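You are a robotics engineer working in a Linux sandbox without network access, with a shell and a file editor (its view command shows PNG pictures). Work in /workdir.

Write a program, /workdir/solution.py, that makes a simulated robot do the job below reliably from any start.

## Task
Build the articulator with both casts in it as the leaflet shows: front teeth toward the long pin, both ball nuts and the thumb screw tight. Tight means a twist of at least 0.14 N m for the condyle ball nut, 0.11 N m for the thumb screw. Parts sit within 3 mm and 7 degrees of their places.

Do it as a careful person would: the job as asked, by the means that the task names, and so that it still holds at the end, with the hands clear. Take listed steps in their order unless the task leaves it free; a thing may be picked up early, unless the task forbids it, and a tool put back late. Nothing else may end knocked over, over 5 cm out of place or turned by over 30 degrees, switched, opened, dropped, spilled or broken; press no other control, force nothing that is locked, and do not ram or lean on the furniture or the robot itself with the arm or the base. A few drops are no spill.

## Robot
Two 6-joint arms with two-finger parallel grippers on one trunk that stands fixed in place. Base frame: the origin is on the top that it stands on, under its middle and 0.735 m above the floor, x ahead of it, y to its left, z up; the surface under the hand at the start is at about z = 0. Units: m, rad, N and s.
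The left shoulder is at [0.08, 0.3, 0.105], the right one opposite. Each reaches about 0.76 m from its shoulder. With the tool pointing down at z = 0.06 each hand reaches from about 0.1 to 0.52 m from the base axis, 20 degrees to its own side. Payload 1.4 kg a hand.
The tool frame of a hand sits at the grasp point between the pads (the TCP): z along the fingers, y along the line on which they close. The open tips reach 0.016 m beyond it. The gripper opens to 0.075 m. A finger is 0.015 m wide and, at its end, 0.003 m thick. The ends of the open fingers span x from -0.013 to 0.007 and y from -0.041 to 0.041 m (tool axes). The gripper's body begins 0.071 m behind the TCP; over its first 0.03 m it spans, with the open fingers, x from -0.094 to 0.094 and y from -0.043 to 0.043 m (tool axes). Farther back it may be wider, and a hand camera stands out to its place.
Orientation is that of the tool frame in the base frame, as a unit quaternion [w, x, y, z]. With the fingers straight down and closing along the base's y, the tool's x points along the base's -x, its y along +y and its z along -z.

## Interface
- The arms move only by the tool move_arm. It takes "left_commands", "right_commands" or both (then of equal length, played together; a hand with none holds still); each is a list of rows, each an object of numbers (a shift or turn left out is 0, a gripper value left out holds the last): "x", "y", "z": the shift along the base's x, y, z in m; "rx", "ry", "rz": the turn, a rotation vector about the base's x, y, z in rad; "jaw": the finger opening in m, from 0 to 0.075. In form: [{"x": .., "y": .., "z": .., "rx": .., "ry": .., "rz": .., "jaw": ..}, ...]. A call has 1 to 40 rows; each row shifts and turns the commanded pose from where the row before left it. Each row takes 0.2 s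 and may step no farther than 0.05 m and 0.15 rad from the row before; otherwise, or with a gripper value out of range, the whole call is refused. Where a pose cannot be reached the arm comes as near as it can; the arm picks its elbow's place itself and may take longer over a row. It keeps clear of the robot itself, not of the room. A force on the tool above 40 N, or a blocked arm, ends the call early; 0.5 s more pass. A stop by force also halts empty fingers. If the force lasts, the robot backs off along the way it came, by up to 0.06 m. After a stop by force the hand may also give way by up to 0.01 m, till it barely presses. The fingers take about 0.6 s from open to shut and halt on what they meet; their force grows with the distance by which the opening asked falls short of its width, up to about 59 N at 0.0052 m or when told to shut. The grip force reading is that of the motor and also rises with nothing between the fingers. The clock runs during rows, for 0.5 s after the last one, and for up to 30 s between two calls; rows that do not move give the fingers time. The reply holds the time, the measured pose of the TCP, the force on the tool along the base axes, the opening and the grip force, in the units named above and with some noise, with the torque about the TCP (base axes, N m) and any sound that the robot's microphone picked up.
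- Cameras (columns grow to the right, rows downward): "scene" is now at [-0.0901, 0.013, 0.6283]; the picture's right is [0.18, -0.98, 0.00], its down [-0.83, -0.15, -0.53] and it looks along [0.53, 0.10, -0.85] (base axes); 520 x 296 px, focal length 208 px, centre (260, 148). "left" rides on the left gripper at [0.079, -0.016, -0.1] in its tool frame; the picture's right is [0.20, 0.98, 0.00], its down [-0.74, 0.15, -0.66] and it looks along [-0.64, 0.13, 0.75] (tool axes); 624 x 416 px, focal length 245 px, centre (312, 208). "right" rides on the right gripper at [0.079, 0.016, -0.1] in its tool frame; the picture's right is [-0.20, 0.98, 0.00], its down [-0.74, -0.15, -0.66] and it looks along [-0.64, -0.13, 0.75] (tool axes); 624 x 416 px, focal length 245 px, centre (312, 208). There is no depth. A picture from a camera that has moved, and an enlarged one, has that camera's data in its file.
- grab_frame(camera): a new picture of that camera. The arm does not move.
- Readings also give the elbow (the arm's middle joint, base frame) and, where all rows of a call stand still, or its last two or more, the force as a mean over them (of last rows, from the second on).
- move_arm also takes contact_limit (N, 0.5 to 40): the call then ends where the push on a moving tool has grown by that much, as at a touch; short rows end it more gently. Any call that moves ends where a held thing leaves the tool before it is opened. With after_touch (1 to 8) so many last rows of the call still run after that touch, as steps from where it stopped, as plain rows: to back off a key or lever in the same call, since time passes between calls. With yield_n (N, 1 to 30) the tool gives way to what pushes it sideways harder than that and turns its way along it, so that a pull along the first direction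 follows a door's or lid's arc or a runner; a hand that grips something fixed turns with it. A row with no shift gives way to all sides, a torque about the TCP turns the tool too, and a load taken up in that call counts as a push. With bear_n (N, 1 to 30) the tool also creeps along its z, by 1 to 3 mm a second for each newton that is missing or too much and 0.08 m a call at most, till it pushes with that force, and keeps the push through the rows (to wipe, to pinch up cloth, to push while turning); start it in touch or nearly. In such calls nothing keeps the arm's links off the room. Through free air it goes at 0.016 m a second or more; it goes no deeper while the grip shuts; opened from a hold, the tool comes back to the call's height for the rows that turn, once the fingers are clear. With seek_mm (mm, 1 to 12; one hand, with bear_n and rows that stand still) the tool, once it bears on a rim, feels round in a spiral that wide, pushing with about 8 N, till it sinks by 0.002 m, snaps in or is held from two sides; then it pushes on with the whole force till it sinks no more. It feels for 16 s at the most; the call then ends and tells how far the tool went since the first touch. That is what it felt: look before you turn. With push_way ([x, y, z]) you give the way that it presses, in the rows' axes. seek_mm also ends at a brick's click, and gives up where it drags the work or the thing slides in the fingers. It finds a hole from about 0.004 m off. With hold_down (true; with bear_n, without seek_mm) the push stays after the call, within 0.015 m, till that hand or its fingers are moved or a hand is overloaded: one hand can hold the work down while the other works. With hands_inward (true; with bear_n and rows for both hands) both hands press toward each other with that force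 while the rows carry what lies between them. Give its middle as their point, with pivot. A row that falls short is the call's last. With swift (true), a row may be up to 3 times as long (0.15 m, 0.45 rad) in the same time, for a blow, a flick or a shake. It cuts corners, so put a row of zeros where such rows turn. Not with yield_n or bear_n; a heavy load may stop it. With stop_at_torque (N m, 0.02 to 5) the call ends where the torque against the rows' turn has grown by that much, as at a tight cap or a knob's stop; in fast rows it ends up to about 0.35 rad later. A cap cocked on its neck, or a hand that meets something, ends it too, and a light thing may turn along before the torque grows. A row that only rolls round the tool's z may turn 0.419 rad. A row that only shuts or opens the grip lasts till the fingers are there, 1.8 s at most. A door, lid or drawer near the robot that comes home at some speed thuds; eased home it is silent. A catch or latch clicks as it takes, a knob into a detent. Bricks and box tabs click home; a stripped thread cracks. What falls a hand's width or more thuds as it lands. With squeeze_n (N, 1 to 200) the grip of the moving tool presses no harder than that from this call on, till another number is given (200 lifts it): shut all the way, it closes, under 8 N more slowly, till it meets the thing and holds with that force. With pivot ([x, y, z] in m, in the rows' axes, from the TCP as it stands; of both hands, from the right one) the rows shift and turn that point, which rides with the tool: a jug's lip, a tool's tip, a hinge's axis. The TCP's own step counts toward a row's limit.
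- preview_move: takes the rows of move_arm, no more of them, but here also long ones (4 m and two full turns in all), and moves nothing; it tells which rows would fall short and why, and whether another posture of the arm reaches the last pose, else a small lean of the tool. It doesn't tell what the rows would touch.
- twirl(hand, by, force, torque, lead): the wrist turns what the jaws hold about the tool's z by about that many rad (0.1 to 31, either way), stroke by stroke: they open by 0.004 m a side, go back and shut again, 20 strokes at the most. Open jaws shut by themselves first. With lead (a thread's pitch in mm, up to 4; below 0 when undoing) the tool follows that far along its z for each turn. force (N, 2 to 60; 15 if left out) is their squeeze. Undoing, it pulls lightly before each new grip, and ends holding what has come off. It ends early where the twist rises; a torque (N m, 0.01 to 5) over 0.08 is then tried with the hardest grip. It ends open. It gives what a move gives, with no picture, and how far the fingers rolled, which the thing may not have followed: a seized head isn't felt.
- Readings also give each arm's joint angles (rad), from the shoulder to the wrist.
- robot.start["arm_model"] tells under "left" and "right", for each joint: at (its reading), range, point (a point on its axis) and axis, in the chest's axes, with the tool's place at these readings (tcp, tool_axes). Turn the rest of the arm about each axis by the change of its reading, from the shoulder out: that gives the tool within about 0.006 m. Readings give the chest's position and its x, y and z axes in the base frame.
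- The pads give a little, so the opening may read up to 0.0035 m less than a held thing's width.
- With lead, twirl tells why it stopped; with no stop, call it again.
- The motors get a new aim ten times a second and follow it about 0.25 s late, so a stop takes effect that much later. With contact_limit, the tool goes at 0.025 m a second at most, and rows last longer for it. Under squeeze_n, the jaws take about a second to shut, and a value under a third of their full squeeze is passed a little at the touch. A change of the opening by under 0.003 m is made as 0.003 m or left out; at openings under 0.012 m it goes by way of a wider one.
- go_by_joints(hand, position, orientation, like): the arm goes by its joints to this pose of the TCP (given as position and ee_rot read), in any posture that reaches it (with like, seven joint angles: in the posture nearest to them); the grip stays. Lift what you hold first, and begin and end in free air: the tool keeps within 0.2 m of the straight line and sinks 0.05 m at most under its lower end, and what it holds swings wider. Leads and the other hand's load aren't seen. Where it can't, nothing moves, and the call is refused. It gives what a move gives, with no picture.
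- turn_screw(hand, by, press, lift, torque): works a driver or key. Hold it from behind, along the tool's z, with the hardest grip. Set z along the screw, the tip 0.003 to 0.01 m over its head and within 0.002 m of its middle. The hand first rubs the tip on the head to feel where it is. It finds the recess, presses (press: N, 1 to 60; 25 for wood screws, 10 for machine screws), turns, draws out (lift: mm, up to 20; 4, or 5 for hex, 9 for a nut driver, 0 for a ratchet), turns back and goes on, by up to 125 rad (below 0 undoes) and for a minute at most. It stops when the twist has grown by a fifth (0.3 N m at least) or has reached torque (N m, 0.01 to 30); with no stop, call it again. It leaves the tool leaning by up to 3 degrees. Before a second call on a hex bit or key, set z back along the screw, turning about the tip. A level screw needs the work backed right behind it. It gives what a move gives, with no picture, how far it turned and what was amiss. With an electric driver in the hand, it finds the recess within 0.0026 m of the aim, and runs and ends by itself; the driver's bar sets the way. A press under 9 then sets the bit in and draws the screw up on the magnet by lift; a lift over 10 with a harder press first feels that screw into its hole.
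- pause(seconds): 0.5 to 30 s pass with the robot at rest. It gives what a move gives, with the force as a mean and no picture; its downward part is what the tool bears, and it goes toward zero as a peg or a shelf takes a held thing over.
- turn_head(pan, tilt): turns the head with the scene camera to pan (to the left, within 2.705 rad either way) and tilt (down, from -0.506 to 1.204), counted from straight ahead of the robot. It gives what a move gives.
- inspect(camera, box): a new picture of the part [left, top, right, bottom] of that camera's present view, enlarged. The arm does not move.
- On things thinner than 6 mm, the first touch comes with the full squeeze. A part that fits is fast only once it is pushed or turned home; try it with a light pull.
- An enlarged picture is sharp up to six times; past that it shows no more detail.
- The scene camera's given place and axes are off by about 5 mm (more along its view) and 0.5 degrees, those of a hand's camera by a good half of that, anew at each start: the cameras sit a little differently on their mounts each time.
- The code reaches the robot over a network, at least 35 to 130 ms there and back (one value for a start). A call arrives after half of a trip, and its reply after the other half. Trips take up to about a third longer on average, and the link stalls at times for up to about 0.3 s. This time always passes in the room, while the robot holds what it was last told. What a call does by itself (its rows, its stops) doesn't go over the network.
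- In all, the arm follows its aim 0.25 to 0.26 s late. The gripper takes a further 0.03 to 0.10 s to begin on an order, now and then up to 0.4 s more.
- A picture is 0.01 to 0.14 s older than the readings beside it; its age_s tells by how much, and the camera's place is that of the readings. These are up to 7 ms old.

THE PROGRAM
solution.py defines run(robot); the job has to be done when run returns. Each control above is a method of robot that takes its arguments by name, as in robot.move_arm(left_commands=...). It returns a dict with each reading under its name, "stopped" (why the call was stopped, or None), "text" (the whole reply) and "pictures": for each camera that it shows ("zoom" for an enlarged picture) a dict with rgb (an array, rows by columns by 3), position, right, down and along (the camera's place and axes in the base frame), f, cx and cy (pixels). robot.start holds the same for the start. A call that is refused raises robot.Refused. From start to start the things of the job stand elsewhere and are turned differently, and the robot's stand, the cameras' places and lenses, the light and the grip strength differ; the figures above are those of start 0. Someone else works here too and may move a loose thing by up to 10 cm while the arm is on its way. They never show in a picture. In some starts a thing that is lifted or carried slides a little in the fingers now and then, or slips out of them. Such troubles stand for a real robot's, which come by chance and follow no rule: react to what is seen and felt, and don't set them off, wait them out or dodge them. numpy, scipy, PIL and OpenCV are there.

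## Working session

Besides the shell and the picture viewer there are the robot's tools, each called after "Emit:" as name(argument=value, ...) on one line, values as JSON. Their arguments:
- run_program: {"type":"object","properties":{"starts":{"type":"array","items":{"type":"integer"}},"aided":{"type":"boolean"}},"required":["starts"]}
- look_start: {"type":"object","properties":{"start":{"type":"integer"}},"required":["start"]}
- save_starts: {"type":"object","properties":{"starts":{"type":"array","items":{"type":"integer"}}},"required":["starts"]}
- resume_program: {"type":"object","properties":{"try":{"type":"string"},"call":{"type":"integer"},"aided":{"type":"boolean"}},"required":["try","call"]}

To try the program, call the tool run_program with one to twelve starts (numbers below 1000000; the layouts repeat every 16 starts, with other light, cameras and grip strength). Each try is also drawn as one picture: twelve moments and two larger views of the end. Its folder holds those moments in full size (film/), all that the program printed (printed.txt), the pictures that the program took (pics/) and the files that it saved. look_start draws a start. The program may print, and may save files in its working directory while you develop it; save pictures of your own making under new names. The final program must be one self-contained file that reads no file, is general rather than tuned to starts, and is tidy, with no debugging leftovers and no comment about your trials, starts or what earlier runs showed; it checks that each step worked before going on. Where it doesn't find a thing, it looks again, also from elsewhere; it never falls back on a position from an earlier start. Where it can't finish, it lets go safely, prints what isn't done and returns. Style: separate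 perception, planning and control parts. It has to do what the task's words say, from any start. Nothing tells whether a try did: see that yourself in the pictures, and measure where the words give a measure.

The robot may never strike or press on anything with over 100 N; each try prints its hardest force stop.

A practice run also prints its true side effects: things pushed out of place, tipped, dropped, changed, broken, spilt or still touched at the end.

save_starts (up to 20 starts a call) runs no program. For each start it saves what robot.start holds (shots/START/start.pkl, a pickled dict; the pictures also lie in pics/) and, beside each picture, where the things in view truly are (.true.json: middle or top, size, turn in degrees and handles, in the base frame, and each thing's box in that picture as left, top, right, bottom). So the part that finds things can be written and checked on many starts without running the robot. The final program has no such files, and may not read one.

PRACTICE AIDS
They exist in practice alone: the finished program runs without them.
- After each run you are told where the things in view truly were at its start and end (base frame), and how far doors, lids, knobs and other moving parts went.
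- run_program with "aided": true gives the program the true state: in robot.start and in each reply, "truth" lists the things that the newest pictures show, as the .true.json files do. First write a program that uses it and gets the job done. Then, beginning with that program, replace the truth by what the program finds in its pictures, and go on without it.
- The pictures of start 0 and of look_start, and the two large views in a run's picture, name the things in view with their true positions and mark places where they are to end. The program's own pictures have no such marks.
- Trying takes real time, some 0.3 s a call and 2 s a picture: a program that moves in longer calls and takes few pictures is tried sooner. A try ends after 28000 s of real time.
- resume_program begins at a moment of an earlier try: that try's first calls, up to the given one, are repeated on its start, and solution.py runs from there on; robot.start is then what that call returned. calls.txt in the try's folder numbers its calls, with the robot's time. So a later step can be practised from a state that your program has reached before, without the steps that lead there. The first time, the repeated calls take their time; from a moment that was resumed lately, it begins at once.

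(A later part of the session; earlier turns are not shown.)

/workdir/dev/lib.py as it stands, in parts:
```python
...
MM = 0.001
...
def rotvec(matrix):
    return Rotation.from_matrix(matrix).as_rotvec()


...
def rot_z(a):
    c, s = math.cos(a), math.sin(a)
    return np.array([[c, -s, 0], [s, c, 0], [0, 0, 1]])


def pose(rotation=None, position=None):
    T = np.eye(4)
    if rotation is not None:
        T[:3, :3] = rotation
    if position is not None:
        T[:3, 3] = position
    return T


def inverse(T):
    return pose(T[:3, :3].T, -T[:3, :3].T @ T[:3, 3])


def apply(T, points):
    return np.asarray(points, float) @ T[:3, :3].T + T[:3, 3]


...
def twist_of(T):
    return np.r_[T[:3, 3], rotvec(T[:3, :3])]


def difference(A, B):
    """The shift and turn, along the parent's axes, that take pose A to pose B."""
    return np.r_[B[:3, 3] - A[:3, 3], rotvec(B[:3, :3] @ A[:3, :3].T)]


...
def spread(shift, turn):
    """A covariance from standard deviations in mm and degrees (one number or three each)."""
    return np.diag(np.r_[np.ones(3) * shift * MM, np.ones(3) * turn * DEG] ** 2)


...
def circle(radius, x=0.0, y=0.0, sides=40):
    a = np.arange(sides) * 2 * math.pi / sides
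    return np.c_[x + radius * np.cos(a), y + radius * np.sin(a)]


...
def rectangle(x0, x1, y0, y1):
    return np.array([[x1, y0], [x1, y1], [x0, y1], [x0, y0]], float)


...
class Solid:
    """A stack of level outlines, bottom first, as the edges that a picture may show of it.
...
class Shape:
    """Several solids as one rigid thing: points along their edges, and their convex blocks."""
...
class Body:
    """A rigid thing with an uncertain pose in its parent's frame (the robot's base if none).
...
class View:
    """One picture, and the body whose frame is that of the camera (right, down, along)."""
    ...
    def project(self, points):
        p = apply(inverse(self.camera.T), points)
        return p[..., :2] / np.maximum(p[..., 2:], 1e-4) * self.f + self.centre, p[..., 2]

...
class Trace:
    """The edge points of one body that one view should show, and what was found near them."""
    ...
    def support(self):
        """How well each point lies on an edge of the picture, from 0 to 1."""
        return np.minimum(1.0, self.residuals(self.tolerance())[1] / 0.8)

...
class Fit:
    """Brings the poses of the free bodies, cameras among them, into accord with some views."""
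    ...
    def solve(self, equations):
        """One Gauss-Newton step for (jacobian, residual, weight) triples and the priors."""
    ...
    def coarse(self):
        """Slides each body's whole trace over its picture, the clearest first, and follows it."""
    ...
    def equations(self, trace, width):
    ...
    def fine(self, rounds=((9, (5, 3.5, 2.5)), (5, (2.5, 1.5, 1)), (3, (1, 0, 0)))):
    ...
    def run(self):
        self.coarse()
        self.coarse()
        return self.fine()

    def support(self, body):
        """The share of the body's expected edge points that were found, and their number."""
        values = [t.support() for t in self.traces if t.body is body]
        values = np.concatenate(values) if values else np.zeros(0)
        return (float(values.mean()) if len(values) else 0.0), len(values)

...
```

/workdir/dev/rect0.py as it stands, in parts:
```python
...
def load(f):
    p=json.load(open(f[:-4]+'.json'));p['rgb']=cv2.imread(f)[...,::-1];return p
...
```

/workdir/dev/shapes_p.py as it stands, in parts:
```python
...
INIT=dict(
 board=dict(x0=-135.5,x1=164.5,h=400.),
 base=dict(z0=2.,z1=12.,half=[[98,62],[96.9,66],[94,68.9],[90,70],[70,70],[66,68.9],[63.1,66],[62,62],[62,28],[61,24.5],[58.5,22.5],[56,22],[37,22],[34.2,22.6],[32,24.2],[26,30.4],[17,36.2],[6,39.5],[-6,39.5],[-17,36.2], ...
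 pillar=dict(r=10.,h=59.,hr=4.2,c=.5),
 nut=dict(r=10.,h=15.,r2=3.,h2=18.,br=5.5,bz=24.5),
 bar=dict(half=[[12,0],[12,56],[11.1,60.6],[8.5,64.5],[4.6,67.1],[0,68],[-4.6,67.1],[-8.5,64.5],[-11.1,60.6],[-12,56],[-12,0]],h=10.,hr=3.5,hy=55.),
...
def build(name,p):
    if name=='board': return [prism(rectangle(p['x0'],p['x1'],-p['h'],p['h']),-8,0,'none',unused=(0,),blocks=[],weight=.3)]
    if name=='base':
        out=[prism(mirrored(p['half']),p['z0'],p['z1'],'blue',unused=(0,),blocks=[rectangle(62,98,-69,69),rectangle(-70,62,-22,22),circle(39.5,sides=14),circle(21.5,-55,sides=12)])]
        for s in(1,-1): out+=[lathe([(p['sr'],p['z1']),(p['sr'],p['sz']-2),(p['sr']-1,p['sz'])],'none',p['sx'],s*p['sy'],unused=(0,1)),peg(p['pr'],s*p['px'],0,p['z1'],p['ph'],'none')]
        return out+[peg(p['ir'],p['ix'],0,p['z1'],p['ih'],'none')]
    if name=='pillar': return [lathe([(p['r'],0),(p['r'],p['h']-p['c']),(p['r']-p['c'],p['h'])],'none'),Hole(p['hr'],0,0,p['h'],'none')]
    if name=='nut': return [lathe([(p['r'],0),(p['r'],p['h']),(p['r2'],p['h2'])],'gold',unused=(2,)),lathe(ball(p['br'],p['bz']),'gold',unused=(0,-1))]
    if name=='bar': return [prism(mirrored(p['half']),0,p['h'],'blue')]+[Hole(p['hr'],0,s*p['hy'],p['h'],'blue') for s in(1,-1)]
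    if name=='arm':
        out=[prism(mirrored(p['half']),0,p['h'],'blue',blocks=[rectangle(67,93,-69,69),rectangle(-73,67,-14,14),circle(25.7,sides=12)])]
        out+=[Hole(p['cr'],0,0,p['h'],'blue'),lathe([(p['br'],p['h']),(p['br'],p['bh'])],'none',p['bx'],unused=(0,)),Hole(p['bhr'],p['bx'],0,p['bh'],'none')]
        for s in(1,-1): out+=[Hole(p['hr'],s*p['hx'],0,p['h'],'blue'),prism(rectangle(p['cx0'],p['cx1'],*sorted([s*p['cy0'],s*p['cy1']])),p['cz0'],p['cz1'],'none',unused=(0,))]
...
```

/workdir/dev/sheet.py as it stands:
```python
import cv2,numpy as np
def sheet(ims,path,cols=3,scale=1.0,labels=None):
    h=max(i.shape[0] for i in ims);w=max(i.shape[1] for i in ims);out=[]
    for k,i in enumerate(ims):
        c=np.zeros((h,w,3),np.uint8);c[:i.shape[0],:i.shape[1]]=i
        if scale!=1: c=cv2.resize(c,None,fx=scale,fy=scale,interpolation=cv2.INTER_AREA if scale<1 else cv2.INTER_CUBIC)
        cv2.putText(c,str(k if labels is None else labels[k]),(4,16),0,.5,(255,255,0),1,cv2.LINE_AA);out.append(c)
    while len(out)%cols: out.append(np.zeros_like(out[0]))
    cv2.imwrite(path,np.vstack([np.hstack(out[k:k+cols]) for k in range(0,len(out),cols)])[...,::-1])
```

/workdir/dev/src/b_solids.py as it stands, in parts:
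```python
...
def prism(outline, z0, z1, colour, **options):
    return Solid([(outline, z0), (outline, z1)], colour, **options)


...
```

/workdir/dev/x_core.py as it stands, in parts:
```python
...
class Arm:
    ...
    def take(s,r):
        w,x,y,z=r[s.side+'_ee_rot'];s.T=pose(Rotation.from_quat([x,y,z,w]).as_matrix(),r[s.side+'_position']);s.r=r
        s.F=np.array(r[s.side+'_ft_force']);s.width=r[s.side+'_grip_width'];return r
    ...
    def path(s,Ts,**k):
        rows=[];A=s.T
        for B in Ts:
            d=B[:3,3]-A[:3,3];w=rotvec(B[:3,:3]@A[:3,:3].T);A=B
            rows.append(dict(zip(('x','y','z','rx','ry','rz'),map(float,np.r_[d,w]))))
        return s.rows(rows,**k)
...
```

View /workdir/pics/a.png

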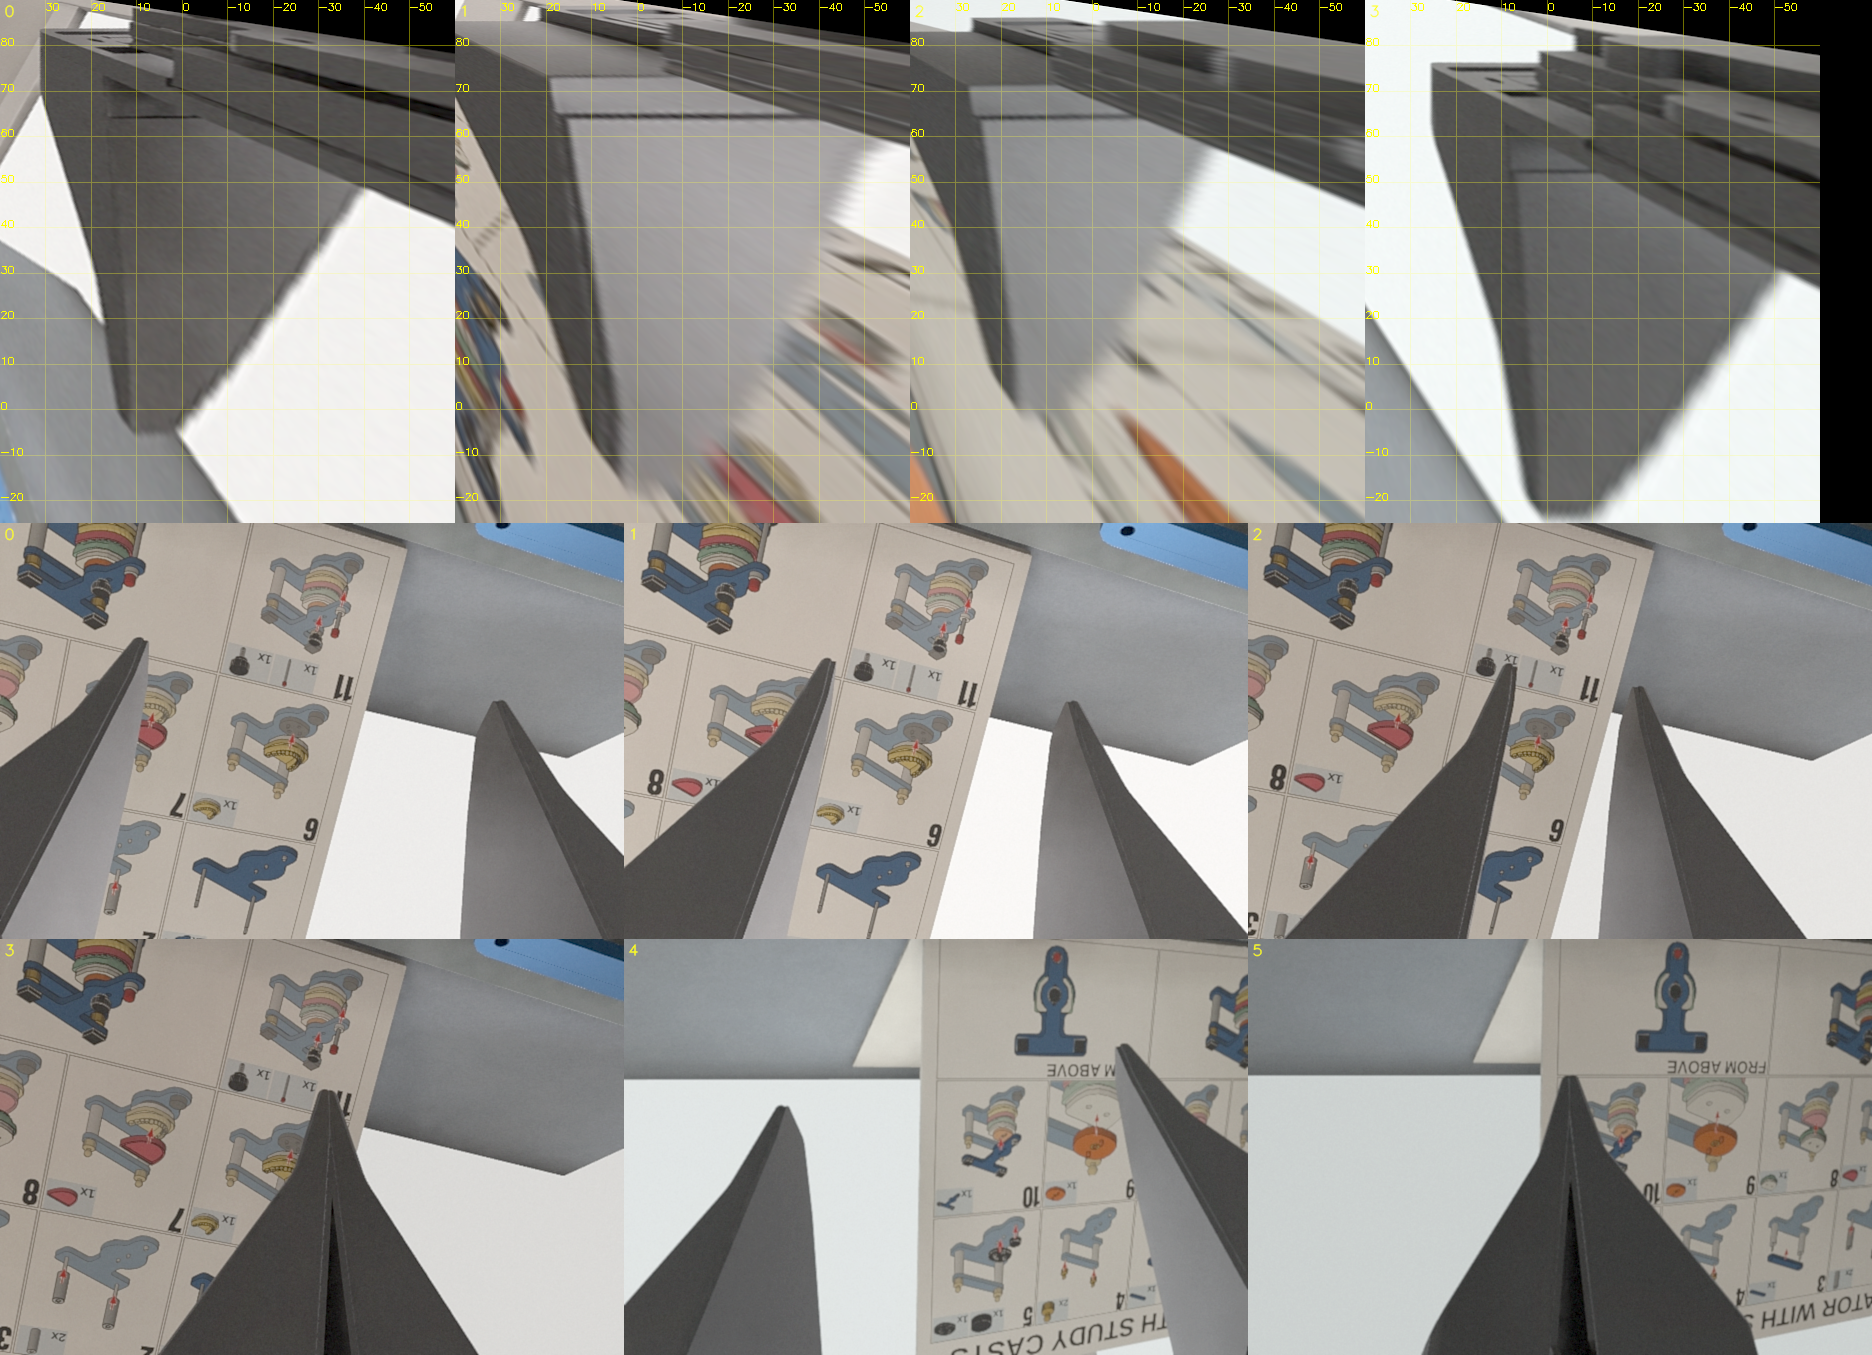

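```bash
cd /workdir/dev; cat > fitlib.py <<'EOF'
import pickle,json,copy
from lib import *
from sheet import sheet
def cam_of(p):
    R=np.c_[p['right'],p['down'],p['along']];u,_,v=np.linalg.svd(R);return pose(u@v,p['position'])
def tool_of(r,side):
    w,x,y,z=r[side+'_ee_rot'];return pose(Rotation.from_quat([x,y,z,w]).as_matrix(),r[side+'_position'])
def overlay(view,traces,k=2,flip=False):
    im=cv2.resize(((view.rgb/255.)**.75*255).astype(np.uint8),None,fx=k,fy=k,interpolation=cv2.INTER_CUBIC)
    for t in traces:
        if t.view is not view: continue
        px=view.project(apply(t.body.T,t.body.shape.points[t.index]))[0]
        s=t.support() if hasattr(t,'offsets') else np.ones(len(t))
        for (x,y),v in zip((px+.5)*k-.5,s):
            cv2.circle(im,(int(x*8),int(y*8)),8,(0,255,0) if v>.5 else (255,0,0),-1,cv2.LINE_AA,3)
    return im[::-1,::-1].copy() if flip else im
def flat(p,keys): return np.concatenate([np.ravel(np.array(p[k],float)) for k in keys])
def unflat(p,keys,v):
    p=dict(p);i=0
    for k in keys:
        a=np.array(p[k],float);p[k]=v[i:i+a.size].reshape(a.shape).tolist();i+=a.size
    return p
def edges_of(solids): return np.concatenate([s.edges for s in solids])[:,:2]
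def derivs(builder,p,keys):
    v=flat(p,keys);E=edges_of(builder(p));out=[]
    for i in range(len(v)):
        w=v.copy();w[i]-=.01
        try: out.append((E-edges_of(builder(unflat(p,keys,w))))/.01)
        except ValueError: out.append(0*E)
    return np.array(out)
def shape_jac(fit,t,D):
    s=t.body.shape;e=s.index[t.index];f=s.share[t.index][None,:,None]
    dP=(D[:,e,0]*(1-f)+D[:,e,1]*f)@t.body.T[:3,:3].T
    T=t.view.camera.T;p=apply(inverse(T),apply(t.body.T,s.points[t.index]))
    pull=(np.c_[t.normal,-(t.normal*p[:,:2]).sum(1)/p[:,2]]*(t.view.f/p[:,2:]))@T[:3,:3].T
    return np.einsum('kpi,pi->pk',dP,pull)
EOF
cat > fing1.py <<'EOF'
from fitlib import *
P=dict(z=[-64,-12,12,14],x0=[-48,-20,-8,-7],x1=[15,8,4,3],yi=[2.5,.9,0,0],yo=[20,6.5,2.7,2.2])
def fb(p,s): return [Solid([(rectangle(a,b,*sorted([s*c,s*d])),z) for z,a,b,c,d in zip(p['z'],p['x0'],p['x1'],p['yi'],p['yo'])],'dark',unused=(0,1,2))]
keys=['z','x0','x1','yi','yo']
data=[]
for i in range(16):
    s=pickle.load(open(f'/workdir/shots/{i}/start.pkl','rb'))
    for side in('left','right'): data.append((inverse(tool_of(s,side))@cam_of(s['pictures'][side]),[(s['pictures'][side],s[side+'_grip_width'])]))
log=pickle.load(open('/workdir/runs/006_start1/log.pkl','rb'))
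for k,side in enumerate(('left','right')):
    es=log[k:8:2];data.append((inverse(es[0]['T'])@cam_of(es[0]['full']),[(p,e['w'+side[0]]) for e in es for p in [e['full']]+e['zoom']]))
cams=[Body('c',None,m,spread(2,.3)) for m,_ in data];pri=[c.local.copy() for c in cams]
views=[[View(p,c) for p,w in d[1]] for d,c in zip(data,cams)]
v0=flat(P,keys)
for it in range(12):
    S={s:Shape(*fb(P,s)) for s in(1,-1)};D={s:derivs(lambda p:fb(p,s),P,keys) for s in(1,-1)}
    n=len(v0);sig=np.full(n,3.);sig[0]=.01;H=np.diag(1/sig**2);g=(v0-flat(P,keys))/sig**2;tr=[];sup=[]
    for c,p0,d,vs in zip(cams,pri,data,views):
        f=Fit([],[],[],[c]);f.prior=[(p0,np.linalg.inv(c.cov))]
        def trace():
            f.traces=[]
            for v,(p,w) in zip(vs,d[1]):
                F=[Body(s,S[s],pose(None,[0,s*w/2,0])) for s in(1,-1)]
                f.traces+=[Trace(v,b,F) for b in F]
        f.trace_all=trace
        if it==0: f.coarse()
        wd=max(0,5-it)
        f.fine(((4+2*wd,(wd+1,wd)),))
        A=f.prior[0][1].copy();B=np.zeros((6,n));a=-A@twist_of(inverse(p0)@c.local)
        for t in f.traces:
            J,r,w=f.equations(t,wd);K=shape_jac(f,t,D[t.body.name])
            A+=J.T@(J*w[:,None]);B+=J.T@(K*w[:,None]);a+=J.T@(r*w);H+=K.T@(K*w[:,None]);g+=K.T@(r*w)
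        Ai=np.linalg.inv(A);H-=B.T@Ai@B;g-=B.T@Ai@a;tr+=f.traces;sup.append(np.mean(np.concatenate([t.support() for t in f.traces])))
    if it<11: P=unflat(P,keys,flat(P,keys)+np.linalg.solve(H,g))
    print(it,np.round(np.mean(sup),2),{k:np.round(v,1).tolist() for k,v in P.items()})
E=np.array([np.r_[c.local[:3,3]-p[:3,3],rotvec(c.local[:3,:3]@p[:3,:3].T)] for c,p in zip(cams,pri)])*[1e3,1e3,1e3,57.3,57.3,57.3]
np.set_printoptions(precision=2,suppress=True);print(E.mean(0),E.std(0));print(E[[2,32,3,33]]);print(np.sqrt(np.diag(f.cov))*[1e3,1e3,1e3,57.3,57.3,57.3])
print(np.mean([p for p in pri[0:32:2]],0),np.mean([p for p in pri[1:32:2]],0))
sheet([overlay(v,tr,1) for v in [views[0][0],views[5][0],views[8][0]]+views[32][1::2]+views[33][0:2]],'/workdir/pics/a.png',3)
EOF
time python3 fing1.py
```

```text
0 0.56 {'z': [-64.0, -11.1, 15.2, 15.5], 'x0': [-57.2, -25.6, -4.0, -4.7], 'x1': [11.2, 8.4, 6.1, 6.1], 'yi': [2.7, 0.1, -0.2, 0.1], 'yo': [24.5, 6.7, 2.1, 1.9]}
1 0.77 {'z': [-64.0, -13.4, 14.7, 16.4], 'x0': [-61.7, -26.4, -2.7, -3.6], 'x1': [9.6, 8.6, 7.3, 5.9], 'yi': [2.8, 0.1, -0.1, 2.4], 'yo': [26.1, 7.2, 1.6, -0.4]}
2 0.8 {'z': [-64.0, -13.2, 15.2, 15.8], 'x0': [-63.9, -27.0, -2.4, -2.6], 'x1': [8.4, 9.2, 7.3, 5.4], 'yi': [2.6, 0.3, -0.2, 2.0], 'yo': [26.9, 6.6, 2.0, 0.4]}
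3 0.84 {'z': [-64.0, -13.1, 11.2, 14.0], 'x0': [-65.3, -26.6, -5.4, -7.0], 'x1': [8.5, 9.3, 8.2, 3.0], 'yi': [2.5, 0.3, -0.2, -0.0], 'yo': [27.1, 6.4, 2.7, 2.2]}
4 0.84 {'z': [-64.0, -13.5, 11.7, 13.9], 'x0': [-66.6, -26.8, -5.1, -6.6], 'x1': [9.2, 9.1, 8.3, 4.6], 'yi': [2.6, 0.4, -0.3, 0.1], 'yo': [26.8, 6.5, 2.6, 2.2]}
5 0.84 {'z': [-64.0, -13.7, 12.1, 13.9], 'x0': [-67.2, -27.2, -4.9, -6.7], 'x1': [9.4, 9.0, 8.2, 5.7], 'yi': [2.6, 0.5, -0.3, 0.1], 'yo': [26.7, 6.5, 2.6, 2.2]}
6 0.83 {'z': [-64.0, -13.9, 12.3, 14.0], 'x0': [-67.5, -27.3, -4.6, -6.7], 'x1': [9.6, 9.1, 8.2, 6.2], 'yi': [2.7, 0.5, -0.3, 0.1], 'yo': [26.5, 6.5, 2.6, 2.3]}
7 0.83 {'z': [-64.0, -13.9, 11.8, 14.4], 'x0': [-67.6, -27.3, -5.0, -6.9], 'x1': [9.6, 9.0, 8.2, 6.9], 'yi': [2.7, 0.5, -0.3, 0.3], 'yo': [26.6, 6.6, 2.7, 2.0]}
8 0.83 {'z': [-64.0, -13.9, 12.0, 14.3], 'x0': [-68.2, -27.2, -4.7, -6.8], 'x1': [9.6, 9.0, 8.2, 7.4], 'yi': [2.8, 0.5, -0.3, 0.2], 'yo': [26.5, 6.6, 2.6, 2.4]}
9 0.83 {'z': [-64.0, -13.9, 11.8, 14.4], 'x0': [-68.2, -27.3, -4.8, -6.9], 'x1': [9.5, 9.0, 8.1, 7.3], 'yi': [2.8, 0.5, -0.3, 0.3], 'yo': [26.6, 6.6, 2.7, 2.3]}
10 0.83 {'z': [-64.0, -13.9, 11.8, 14.4], 'x0': [-68.3, -27.4, -4.8, -6.8], 'x1': [9.5, 9.0, 8.2, 7.3], 'yi': [2.8, 0.5, -0.4, 0.3], 'yo': [26.6, 6.6, 2.6, 2.2]}
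11 0.83 {'z': [-64.0, -13.9, 11.8, 14.4], 'x0': [-68.3, -27.4, -4.8, -6.8], 'x1': [9.5, 9.0, 8.2, 7.3], 'yi': [2.8, 0.5, -0.4, 0.3], 'yo': [26.6, 6.6, 2.6, 2.2]}
[ 0.26  0.44 -0.24  0.01 -0.02  0.05] [2.64 2.46 3.52 0.35 0.16 0.2 ]
[[-1.82  0.21  4.52  0.4   0.17  0.48]
 [-1.75 -0.04  4.87  0.54  0.26  0.4 ]
 [ 1.43 -2.96 -2.77 -0.16 -0.01  0.34]
 [ 0.97 -3.73 -3.08 -0.28  0.12  0.15]]
[0.08 0.11 0.08 0.05 0.03 0.03]
[[ 0.2  -0.74 -0.64  0.08]
 [ 0.98  0.15  0.13 -0.02]
 [-0.   -0.66  0.75 -0.1 ]
 [ 0.    0.    0.    1.  ]] [[-0.2  -0.74 -0.64  0.08]
 [ 0.98 -0.15 -0.13  0.02]
 [ 0.   -0.66  0.75 -0.1 ]
 [ 0.    0.    0.    1.  ]]
real	0m4.191s
user	0m3.779s
sys	0m0.588s
```

View /workdir/pics/a.png

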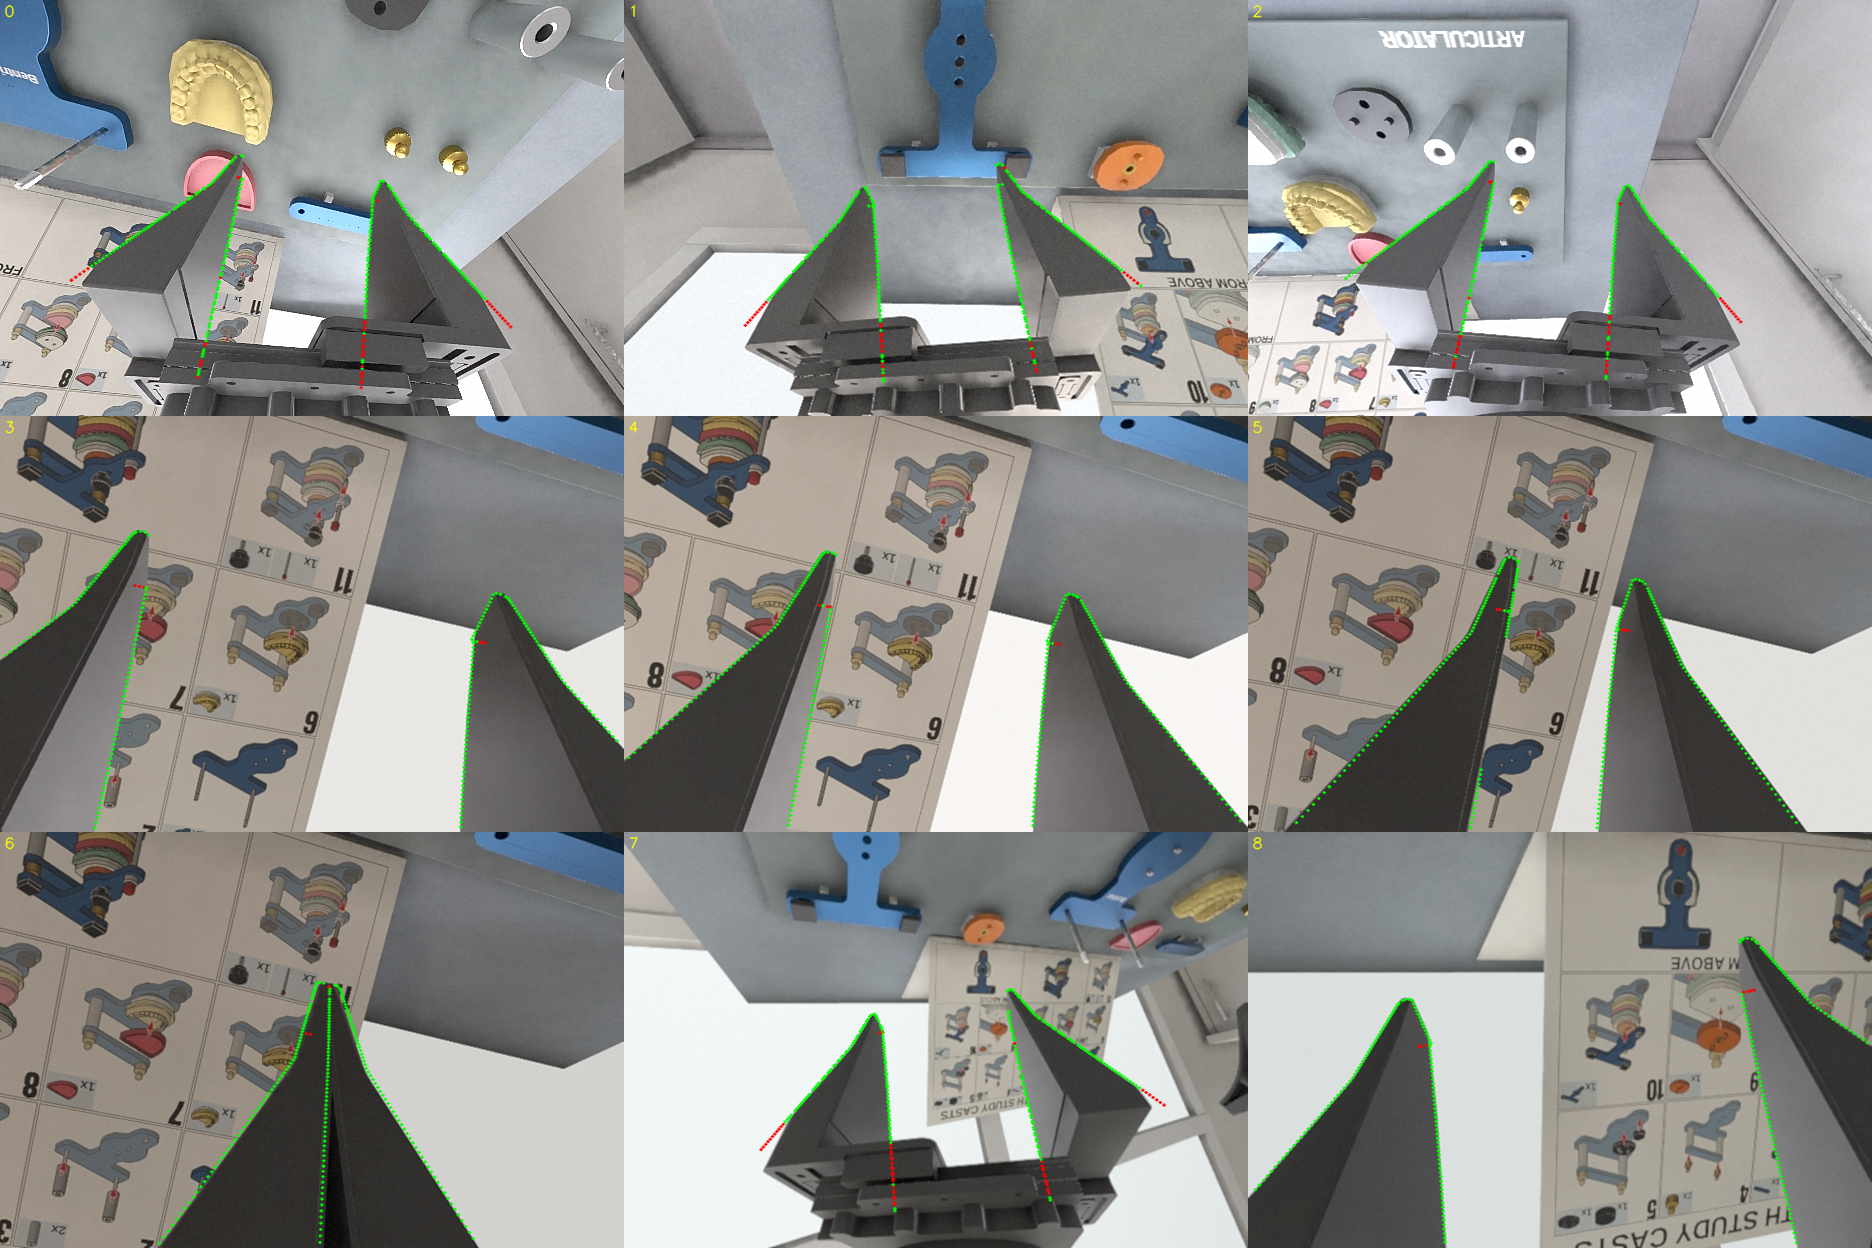

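```bash
cd /workdir/dev; python3 - <<'EOF'
import re
s=open('fing1.py').read()
s=s.replace("P=dict(z=[-64,-12,12,14],x0=[-48,-20,-8,-7],x1=[15,8,4,3],yi=[2.5,.9,0,0],yo=[20,6.5,2.7,2.2])","P=dict(z=[-50,-13.9,13.5],x0=[-56,-27,-5],x1=[9.5,9,8],yi=[2.1,.5,-.3],yo=[21,6.6,2.4])").replace("unused=(0,1,2)","unused=(0,1)").replace("sig[0]=.01","sig[0]=.01").replace("wd=max(0,5-it)","wd=max(0,2-it)")
open('fing1.py','w').write(s)
EOF
python3 fing1.py | tail -16 | head -8
cat > ba.py <<'EOF'
from fitlib import *
from shapes_p import INIT,build
import os,sys
np.set_printoptions(precision=2,suppress=True,linewidth=170)
PAR=copy.deepcopy(INIT)
if os.path.exists('par.json'): PAR.update(json.load(open('par.json')))
FING=dict(z=[-50,-13.9,13.5],x0=[-56,-27,-5],x1=[9.5,9,8],yi=[2.1,.5,-.3],yo=[21,6.6,2.4])
def fb(p,s): return [Solid([(rectangle(a,b,*sorted([s*c,s*d])),z) for z,a,b,c,d in zip(p['z'],p['x0'],p['x1'],p['yi'],p['yo'])],'dark',unused=(0,1))]
FS={s:Shape(*fb(FING,s)) for s in(1,-1)}
PALM=Shape(prism(rectangle(-94,12,-62,62),-110,-50,'none'))
NAMES={'pillar':('pillar',0,8),'cross bar':('bar',0,16),'incisal table':('table',0,8),'lower mounting plate':('lplate',0,8),'upper mounting plate':('uplate',0,17),'upper arm':('arm',8,16),'incisal pin':('pin',0,8),'condyle ball nut':('nut',0,8),'thumb screw':('screw',0,21.5),'articulator base':('base',10.5,8),'wax bite':('wax',0,8),'upper cast':('ucast',0,12),'lower cast':('lcast',0,8)}
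def truth_bodies(start):
    T={}
    for c in ['scene','left','right']:
        for t in json.load(open(f'/workdir/shots/{start}/pics/000_{c}.true.json'))['things']: T[(t['name'],tuple(t['centre']))]=t
    g=lambda n:np.array([t for t in T.values() if t['name']==n][0]['centre'])
    d=g('upper arm')-g('cross bar');a=math.atan2(d[1],d[0])-math.atan2(-600.5,-52.2);R=rot_z(a);out=[]
    for t in T.values():
        if t['name'] not in NAMES: continue
        k,dx,z=NAMES[t['name']];p=np.array(t['centre'])-R@[dx*MM,0,0];p[2]=z*MM
        if k not in PAR: continue
        cov=spread(np.array([.4,.4,2 if k in('uplate','screw','ucast') else .3 if k in('bar','arm') else .02]),np.array([.02,.02,.15]))
        if k=='pin': cov=spread(np.array([2,2,.02]),np.array([1.5,1.5,.01]))
        if k in('wax','ucast','lcast'): cov[0,0]=(.4*MM)**2
        out.append(Body(k,None,pose(R,p),cov))
    b=[o for o in out if o.name=='base'][0];s=[o for o in out if o.name=='screw'][0]
    out.append(Body('board',None,b.local.copy(),None,None));out[-1].parent=b;out[-1].local=np.eye(4)
    out.append(Body('holder',None,pose(R,[*(s.position+R@[0,-.025,0])[:2],.008]),spread(np.array([2,2,.02]),np.array([.02,.02,.02]))))
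    return out
RUNS=[(0,'005_start0'),(5,'005_start5'),(1,'006_start1')]
class Shot: pass
def load():
    runs=[]
    for st,d in RUNS:
        B=truth_bodies(st);shots=[];s0=pickle.load(open(f'/workdir/shots/{st}/start.pkl','rb'));mounts={}
        for side in('left','right'):
            c=Body('c',None,inverse(tool_of(s0,side))@cam_of(s0['pictures'][side]),spread(2.6,.25));F=[Body(s,FS[s],pose(None,[0,s*.0375,0])) for s in(1,-1)]
            Fit([View(s0['pictures'][side],c)],F,F,[c]).run();mounts[side]=c.local
        for i,e in enumerate(pickle.load(open(f'/workdir/runs/{d}/log.pkl','rb'))):
            if e.get('tag','low')!='low': continue
            S=Shot();S.name=f'{st}:{i}';S.side=e['side'];S.read=e['T'];S.hand=Body('hand',None,e['T'].copy(),spread(6,3.));cam=Body('cam',None,mounts[e['side']],None,S.hand);S.cam=cam
            S.pics=[e['full']]+e['zoom'];S.scr=[Body('f',FS[s],pose(None,[0,s*.0375,0]),None,S.hand) for s in(1,-1)]+[Body('p',PALM,None,None,S.hand)];shots.append(S)
        runs.append((B,shots))
    return runs
def set_shapes(runs):
    SH={k:Shape(*build(k,p),spacing=MM*(4 if k=='board' else 1)) for k,p in PAR.items()}
    for B,_ in runs:
        for b in B: b.shape=SH[b.name]
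def views(S): return [View(p,S.cam) for p in S.pics]
if __name__=='__main__':
    runs=load();set_shapes(runs);import time;ims=[];st={}
    for B,shots in runs:
        for S in shots:
            t=time.time();V=views(S)
            f=Fit(V[:1],B,B+S.scr,[S.hand]).run()
            f=Fit(V,B,B+S.scr,[S.hand]).fine()
            print(S.name,S.side,difference(S.read,S.hand.T)*[1e3,1e3,1e3,57.3,57.3,57.3],{b.name:round(f.support(b)[0],1) for b in B if f.support(b)[1]>40},'%.2fs'%(time.time()-t))
            ims.append(overlay(V[0],f.traces,1));st[S.name]=S.hand.local
    pickle.dump(st,open('hands.pkl','wb'))
    sheet(ims[:18:2],'/workdir/pics/a.png',3)
EOF
python3 ba.py
```

```text
9 0.94 {'z': [-50.0, -13.9, 13.4], 'x0': [-58.9, -27.5, -4.5], 'x1': [9.3, 8.6, 7.8], 'yi': [2.5, 0.5, -0.2], 'yo': [21.1, 6.7, 2.4]}
10 0.94 {'z': [-50.0, -13.9, 13.4], 'x0': [-58.9, -27.5, -4.5], 'x1': [9.3, 8.6, 7.8], 'yi': [2.5, 0.5, -0.2], 'yo': [21.1, 6.7, 2.4]}
11 0.94 {'z': [-50.0, -13.9, 13.4], 'x0': [-58.9, -27.5, -4.5], 'x1': [9.3, 8.6, 7.8], 'yi': [2.5, 0.5, -0.2], 'yo': [21.1, 6.7, 2.4]}
[ 0.05  0.42 -0.04  0.   -0.03  0.04] [2.66 2.5  3.56 0.33 0.15 0.22]
[[-2.04  0.02  4.83  0.32  0.13  0.45]
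 [-1.93  0.02  5.08  0.51  0.24  0.46]
 [ 1.22 -3.39 -2.7  -0.19  0.03  0.13]
 [ 0.82 -3.83 -2.93 -0.3   0.09  0.1 ]]
0:0 left [ 0.82  1.94  0.45  0.02 -3.8  -0.94] {'pillar': 1.0, 'bar': 1.0, 'lplate': 0.7, 'nut': 0.8, 'board': 0.7} 0.36s
0:1 left [ 2.07  1.7   1.13 -0.4  -3.26 -1.01] {'pillar': 0.8, 'bar': 1.0, 'nut': 0.9, 'board': 0.6} 0.32s
0:2 left [-1.63 -5.96 -2.   -1.71 -2.55 -1.39] {'pillar': 0.9, 'bar': 1.0, 'lplate': 0.8, 'uplate': 0.8, 'base': 0.9, 'board': 0.8} 0.36s
0:3 left [ 0.41  3.99  2.26  0.78 -4.87 -0.67] {'pillar': 0.9, 'bar': 1.0, 'lplate': 0.7, 'nut': 0.7, 'base': 0.6, 'board': 0.6} 0.40s
0:4 left [ 0.65  2.69  3.41  0.4  -4.65 -0.72] {'pillar': 0.9, 'bar': 1.0, 'lplate': 0.9, 'nut': 0.8, 'board': 0.6} 0.39s
0:5 left [ 0.28 -6.15  2.26 -0.64 -3.7  -1.38] {'bar': 1.0, 'base': 1.0, 'board': 0.6} 0.36s
0:6 left [-0.94  0.38  3.03 -0.71 -3.32 -1.84] {'pillar': 0.9, 'bar': 1.0, 'nut': 0.8, 'board': 0.6} 0.35s
0:7 left [-0.59  0.49  2.57 -1.13 -2.87 -1.27] {'pillar': 0.8, 'bar': 1.0, 'lplate': 0.6, 'nut': 0.8, 'board': 0.6} 0.35s
0:8 left [-6.05 -8.07 -0.91 -2.49 -1.78 -1.29] {'lplate': 0.6, 'base': 1.0, 'board': 1.0} 0.37s
0:9 left [-4.78 -9.67 -3.2  -1.72 -1.88 -1.53] {'bar': 0.9, 'table': 0.5, 'uplate': 0.9, 'arm': 0.8, 'base': 1.0, 'board': 0.8} 0.44s
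0:10 left [ -3.16 -10.18   0.35  -1.78  -3.55  -1.36] {'uplate': 0.7, 'arm': 0.9, 'base': 0.9, 'board': 0.7} 0.43s
0:11 left [-4.53 -9.4   1.   -1.36 -2.72 -1.62] {'table': 1.0, 'uplate': 0.6, 'arm': 0.9, 'pin': 0.9, 'screw': 0.7, 'base': 0.9, 'board': 0.7, 'holder': 0.7} 0.48s
0:12 right [ 0.05 -1.2  -0.77 -1.95  1.1   1.93] {'uplate': 0.7, 'arm': 0.9, 'pin': 0.9, 'base': 0.5, 'board': 0.6} 0.36s
0:13 right [ 0.73 -1.54 -1.54 -2.5   0.64  2.2 ] {'table': 1.0, 'arm': 1.0, 'pin': 0.9, 'screw': 0.9, 'base': 0.9, 'board': 0.5, 'holder': 0.8} 0.45s
0:14 right [ 0.97  2.6   0.06 -0.69  0.09  2.3 ] {'table': 0.8, 'uplate': 0.7, 'arm': 0.9, 'pin': 0.9, 'screw': 1.0, 'base': 0.6, 'board': 0.7, 'holder': 0.8} 0.43s
0:15 right [ 0.51  3.74 -1.38 -0.8  -0.67  1.99] {'table': 0.9, 'arm': 1.0, 'pin': 0.8, 'screw': 0.9, 'base': 1.0, 'board': 0.7, 'holder': 0.8} 0.44s
0:16 right [-0.17 -1.69 -0.74 -1.49  2.36  1.7 ] {'uplate': 0.6, 'arm': 0.9, 'pin': 0.8, 'screw': 0.9, 'board': 0.8, 'holder': 0.7} 0.40s
0:17 right [ 1.25 -0.28 -2.2  -1.96 -0.09  2.48] {'lplate': 0.5, 'uplate': 0.5, 'arm': 0.9, 'base': 0.9, 'board': 0.7} 0.31s
5:0 left [ 1.3  -1.46 -0.95  0.09  0.57 -1.5 ] {'pillar': 0.9, 'bar': 1.0, 'lplate': 0.7, 'nut': 0.8, 'base': 0.9, 'board': 0.4} 0.32s
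5:1 left [ 1.28 -0.91 -0.37  0.42  0.74 -1.56] {'pillar': 0.8, 'bar': 1.0, 'nut': 0.9, 'board': 0.5} 0.33s
5:2 left [ 0.99  1.87 -1.97  0.7  -0.06 -1.67] {'pillar': 0.7, 'bar': 0.9, 'lplate': 0.8, 'uplate': 0.8, 'nut': 0.7, 'base': 0.9, 'board': 0.7} 0.42s
5:3 left [ 2.36 -3.81 -0.97  0.51 -0.52 -1.86] {'pillar': 0.7, 'bar': 1.0, 'lplate': 0.7, 'nut': 0.8, 'base': 0.9, 'board': 0.5} 0.34s
5:4 left [ 0.22 -2.52 -1.34  1.02 -0.69 -1.2 ] {'bar': 0.8, 'lplate': 0.8, 'base': 1.0, 'board': 0.5} 0.36s
5:5 left [-1.15 -1.29 -0.72  0.26  0.89 -1.13] {'pillar': 0.9, 'bar': 1.0, 'lplate': 0.5, 'nut': 0.7, 'board': 0.5} 0.34s
5:6 left [-1.81  0.76 -0.66  0.16  0.81 -1.72] {'pillar': 0.7, 'bar': 1.0, 'lplate': 0.4, 'nut': 0.8, 'board': 0.7} 0.33s
5:7 left [-2.36  2.09 -1.54  0.64  0.32 -1.74] {'bar': 0.8, 'lplate': 0.6, 'nut': 0.7, 'base': 1.0, 'board': 0.9} 0.28s
5:8 left [ 0.77  2.46 -3.    1.46 -0.73 -1.76] {'bar': 1.0, 'table': 0.4, 'uplate': 0.8, 'arm': 0.9, 'base': 0.9, 'board': 0.9} 0.41s
5:9 left [ 0.41 -1.01 -2.74  0.86 -1.13 -1.7 ] {'uplate': 0.6, 'arm': 0.9, 'base': 0.9, 'board': 0.7} 0.43s
5:10 left [ 1.33  0.42 -4.38  1.54 -1.15 -1.36] {'uplate': 0.6, 'arm': 0.8, 'pin': 0.9, 'base': 0.9, 'board': 0.7, 'holder': 0.6} 0.47s
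5:11 right [ 0.1  -2.55 -1.44  1.05  1.63 -4.64] {'uplate': 0.7, 'arm': 1.0, 'pin': 0.8, 'base': 0.5, 'board': 0.9, 'holder': 0.9} 0.34s
5:12 right [ 1.84 -4.64 -3.3   0.58  1.17 -4.24] {'table': 1.0, 'uplate': 0.9, 'arm': 0.9, 'pin': 0.9, 'screw': 0.9, 'base': 1.0, 'board': 0.6, 'holder': 0.9} 0.46s
5:13 right [-5.05 -0.44 -1.9   0.63  2.69 -4.33] {'table': 0.7, 'uplate': 0.7, 'arm': 1.0, 'pin': 0.8, 'screw': 0.8, 'base': 0.7, 'board': 0.9, 'holder': 0.9} 0.46s
5:14 right [-3.68  0.85 -3.9  -0.11  2.08 -4.56] {'table': 0.9, 'arm': 1.0, 'pin': 0.8, 'screw': 0.9, 'base': 0.9, 'board': 0.5, 'holder': 0.8} 0.43s
5:15 right [ 3.96 -6.84 -2.22  0.24  0.22 -4.96] {'table': 1.0, 'arm': 1.0, 'pin': 0.8, 'screw': 0.8, 'board': 0.9, 'holder': 0.9} 0.39s
5:16 right [-3.71 -2.53 -3.32 -0.39  2.08 -4.27] {'uplate': 0.5, 'arm': 1.0, 'base': 1.0, 'board': 0.8} 0.30s
1:20 left [-3.95 -1.88  2.05 -1.39 -0.47  0.5 ] {'pillar': 1.0, 'bar': 1.0, 'lplate': 0.6, 'uplate': 0.8, 'arm': 0.8, 'nut': 0.7, 'base': 0.9, 'board': 0.8} 0.41s
1:21 left [ 0.22  0.58  0.9  -1.64 -1.08  0.69] {'pillar': 0.8, 'bar': 1.0, 'nut': 0.6, 'board': 0.5} 0.36s
1:22 left [-1.92 -2.1  -2.48 -1.03  0.43  0.75] {'uplate': 0.6, 'arm': 0.7, 'pin': 0.8, 'base': 0.9, 'board': 0.7, 'holder': 0.7} 0.52s
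1:23 right [-1.27  2.27  4.43  2.9   0.82 -3.02] {'table': 0.9, 'lplate': 0.4, 'uplate': 0.5, 'arm': 0.9, 'pin': 0.8, 'screw': 0.7, 'base': 0.9, 'board': 0.7, 'holder': 0.3} 0.54s
1:24 right [-5.44 -0.69 -1.61  2.29  2.51 -1.95] {'pillar': 0.5, 'bar': 0.9, 'lplate': 0.4, 'uplate': 0.4, 'base': 0.8, 'board': 0.9} 0.44s
```

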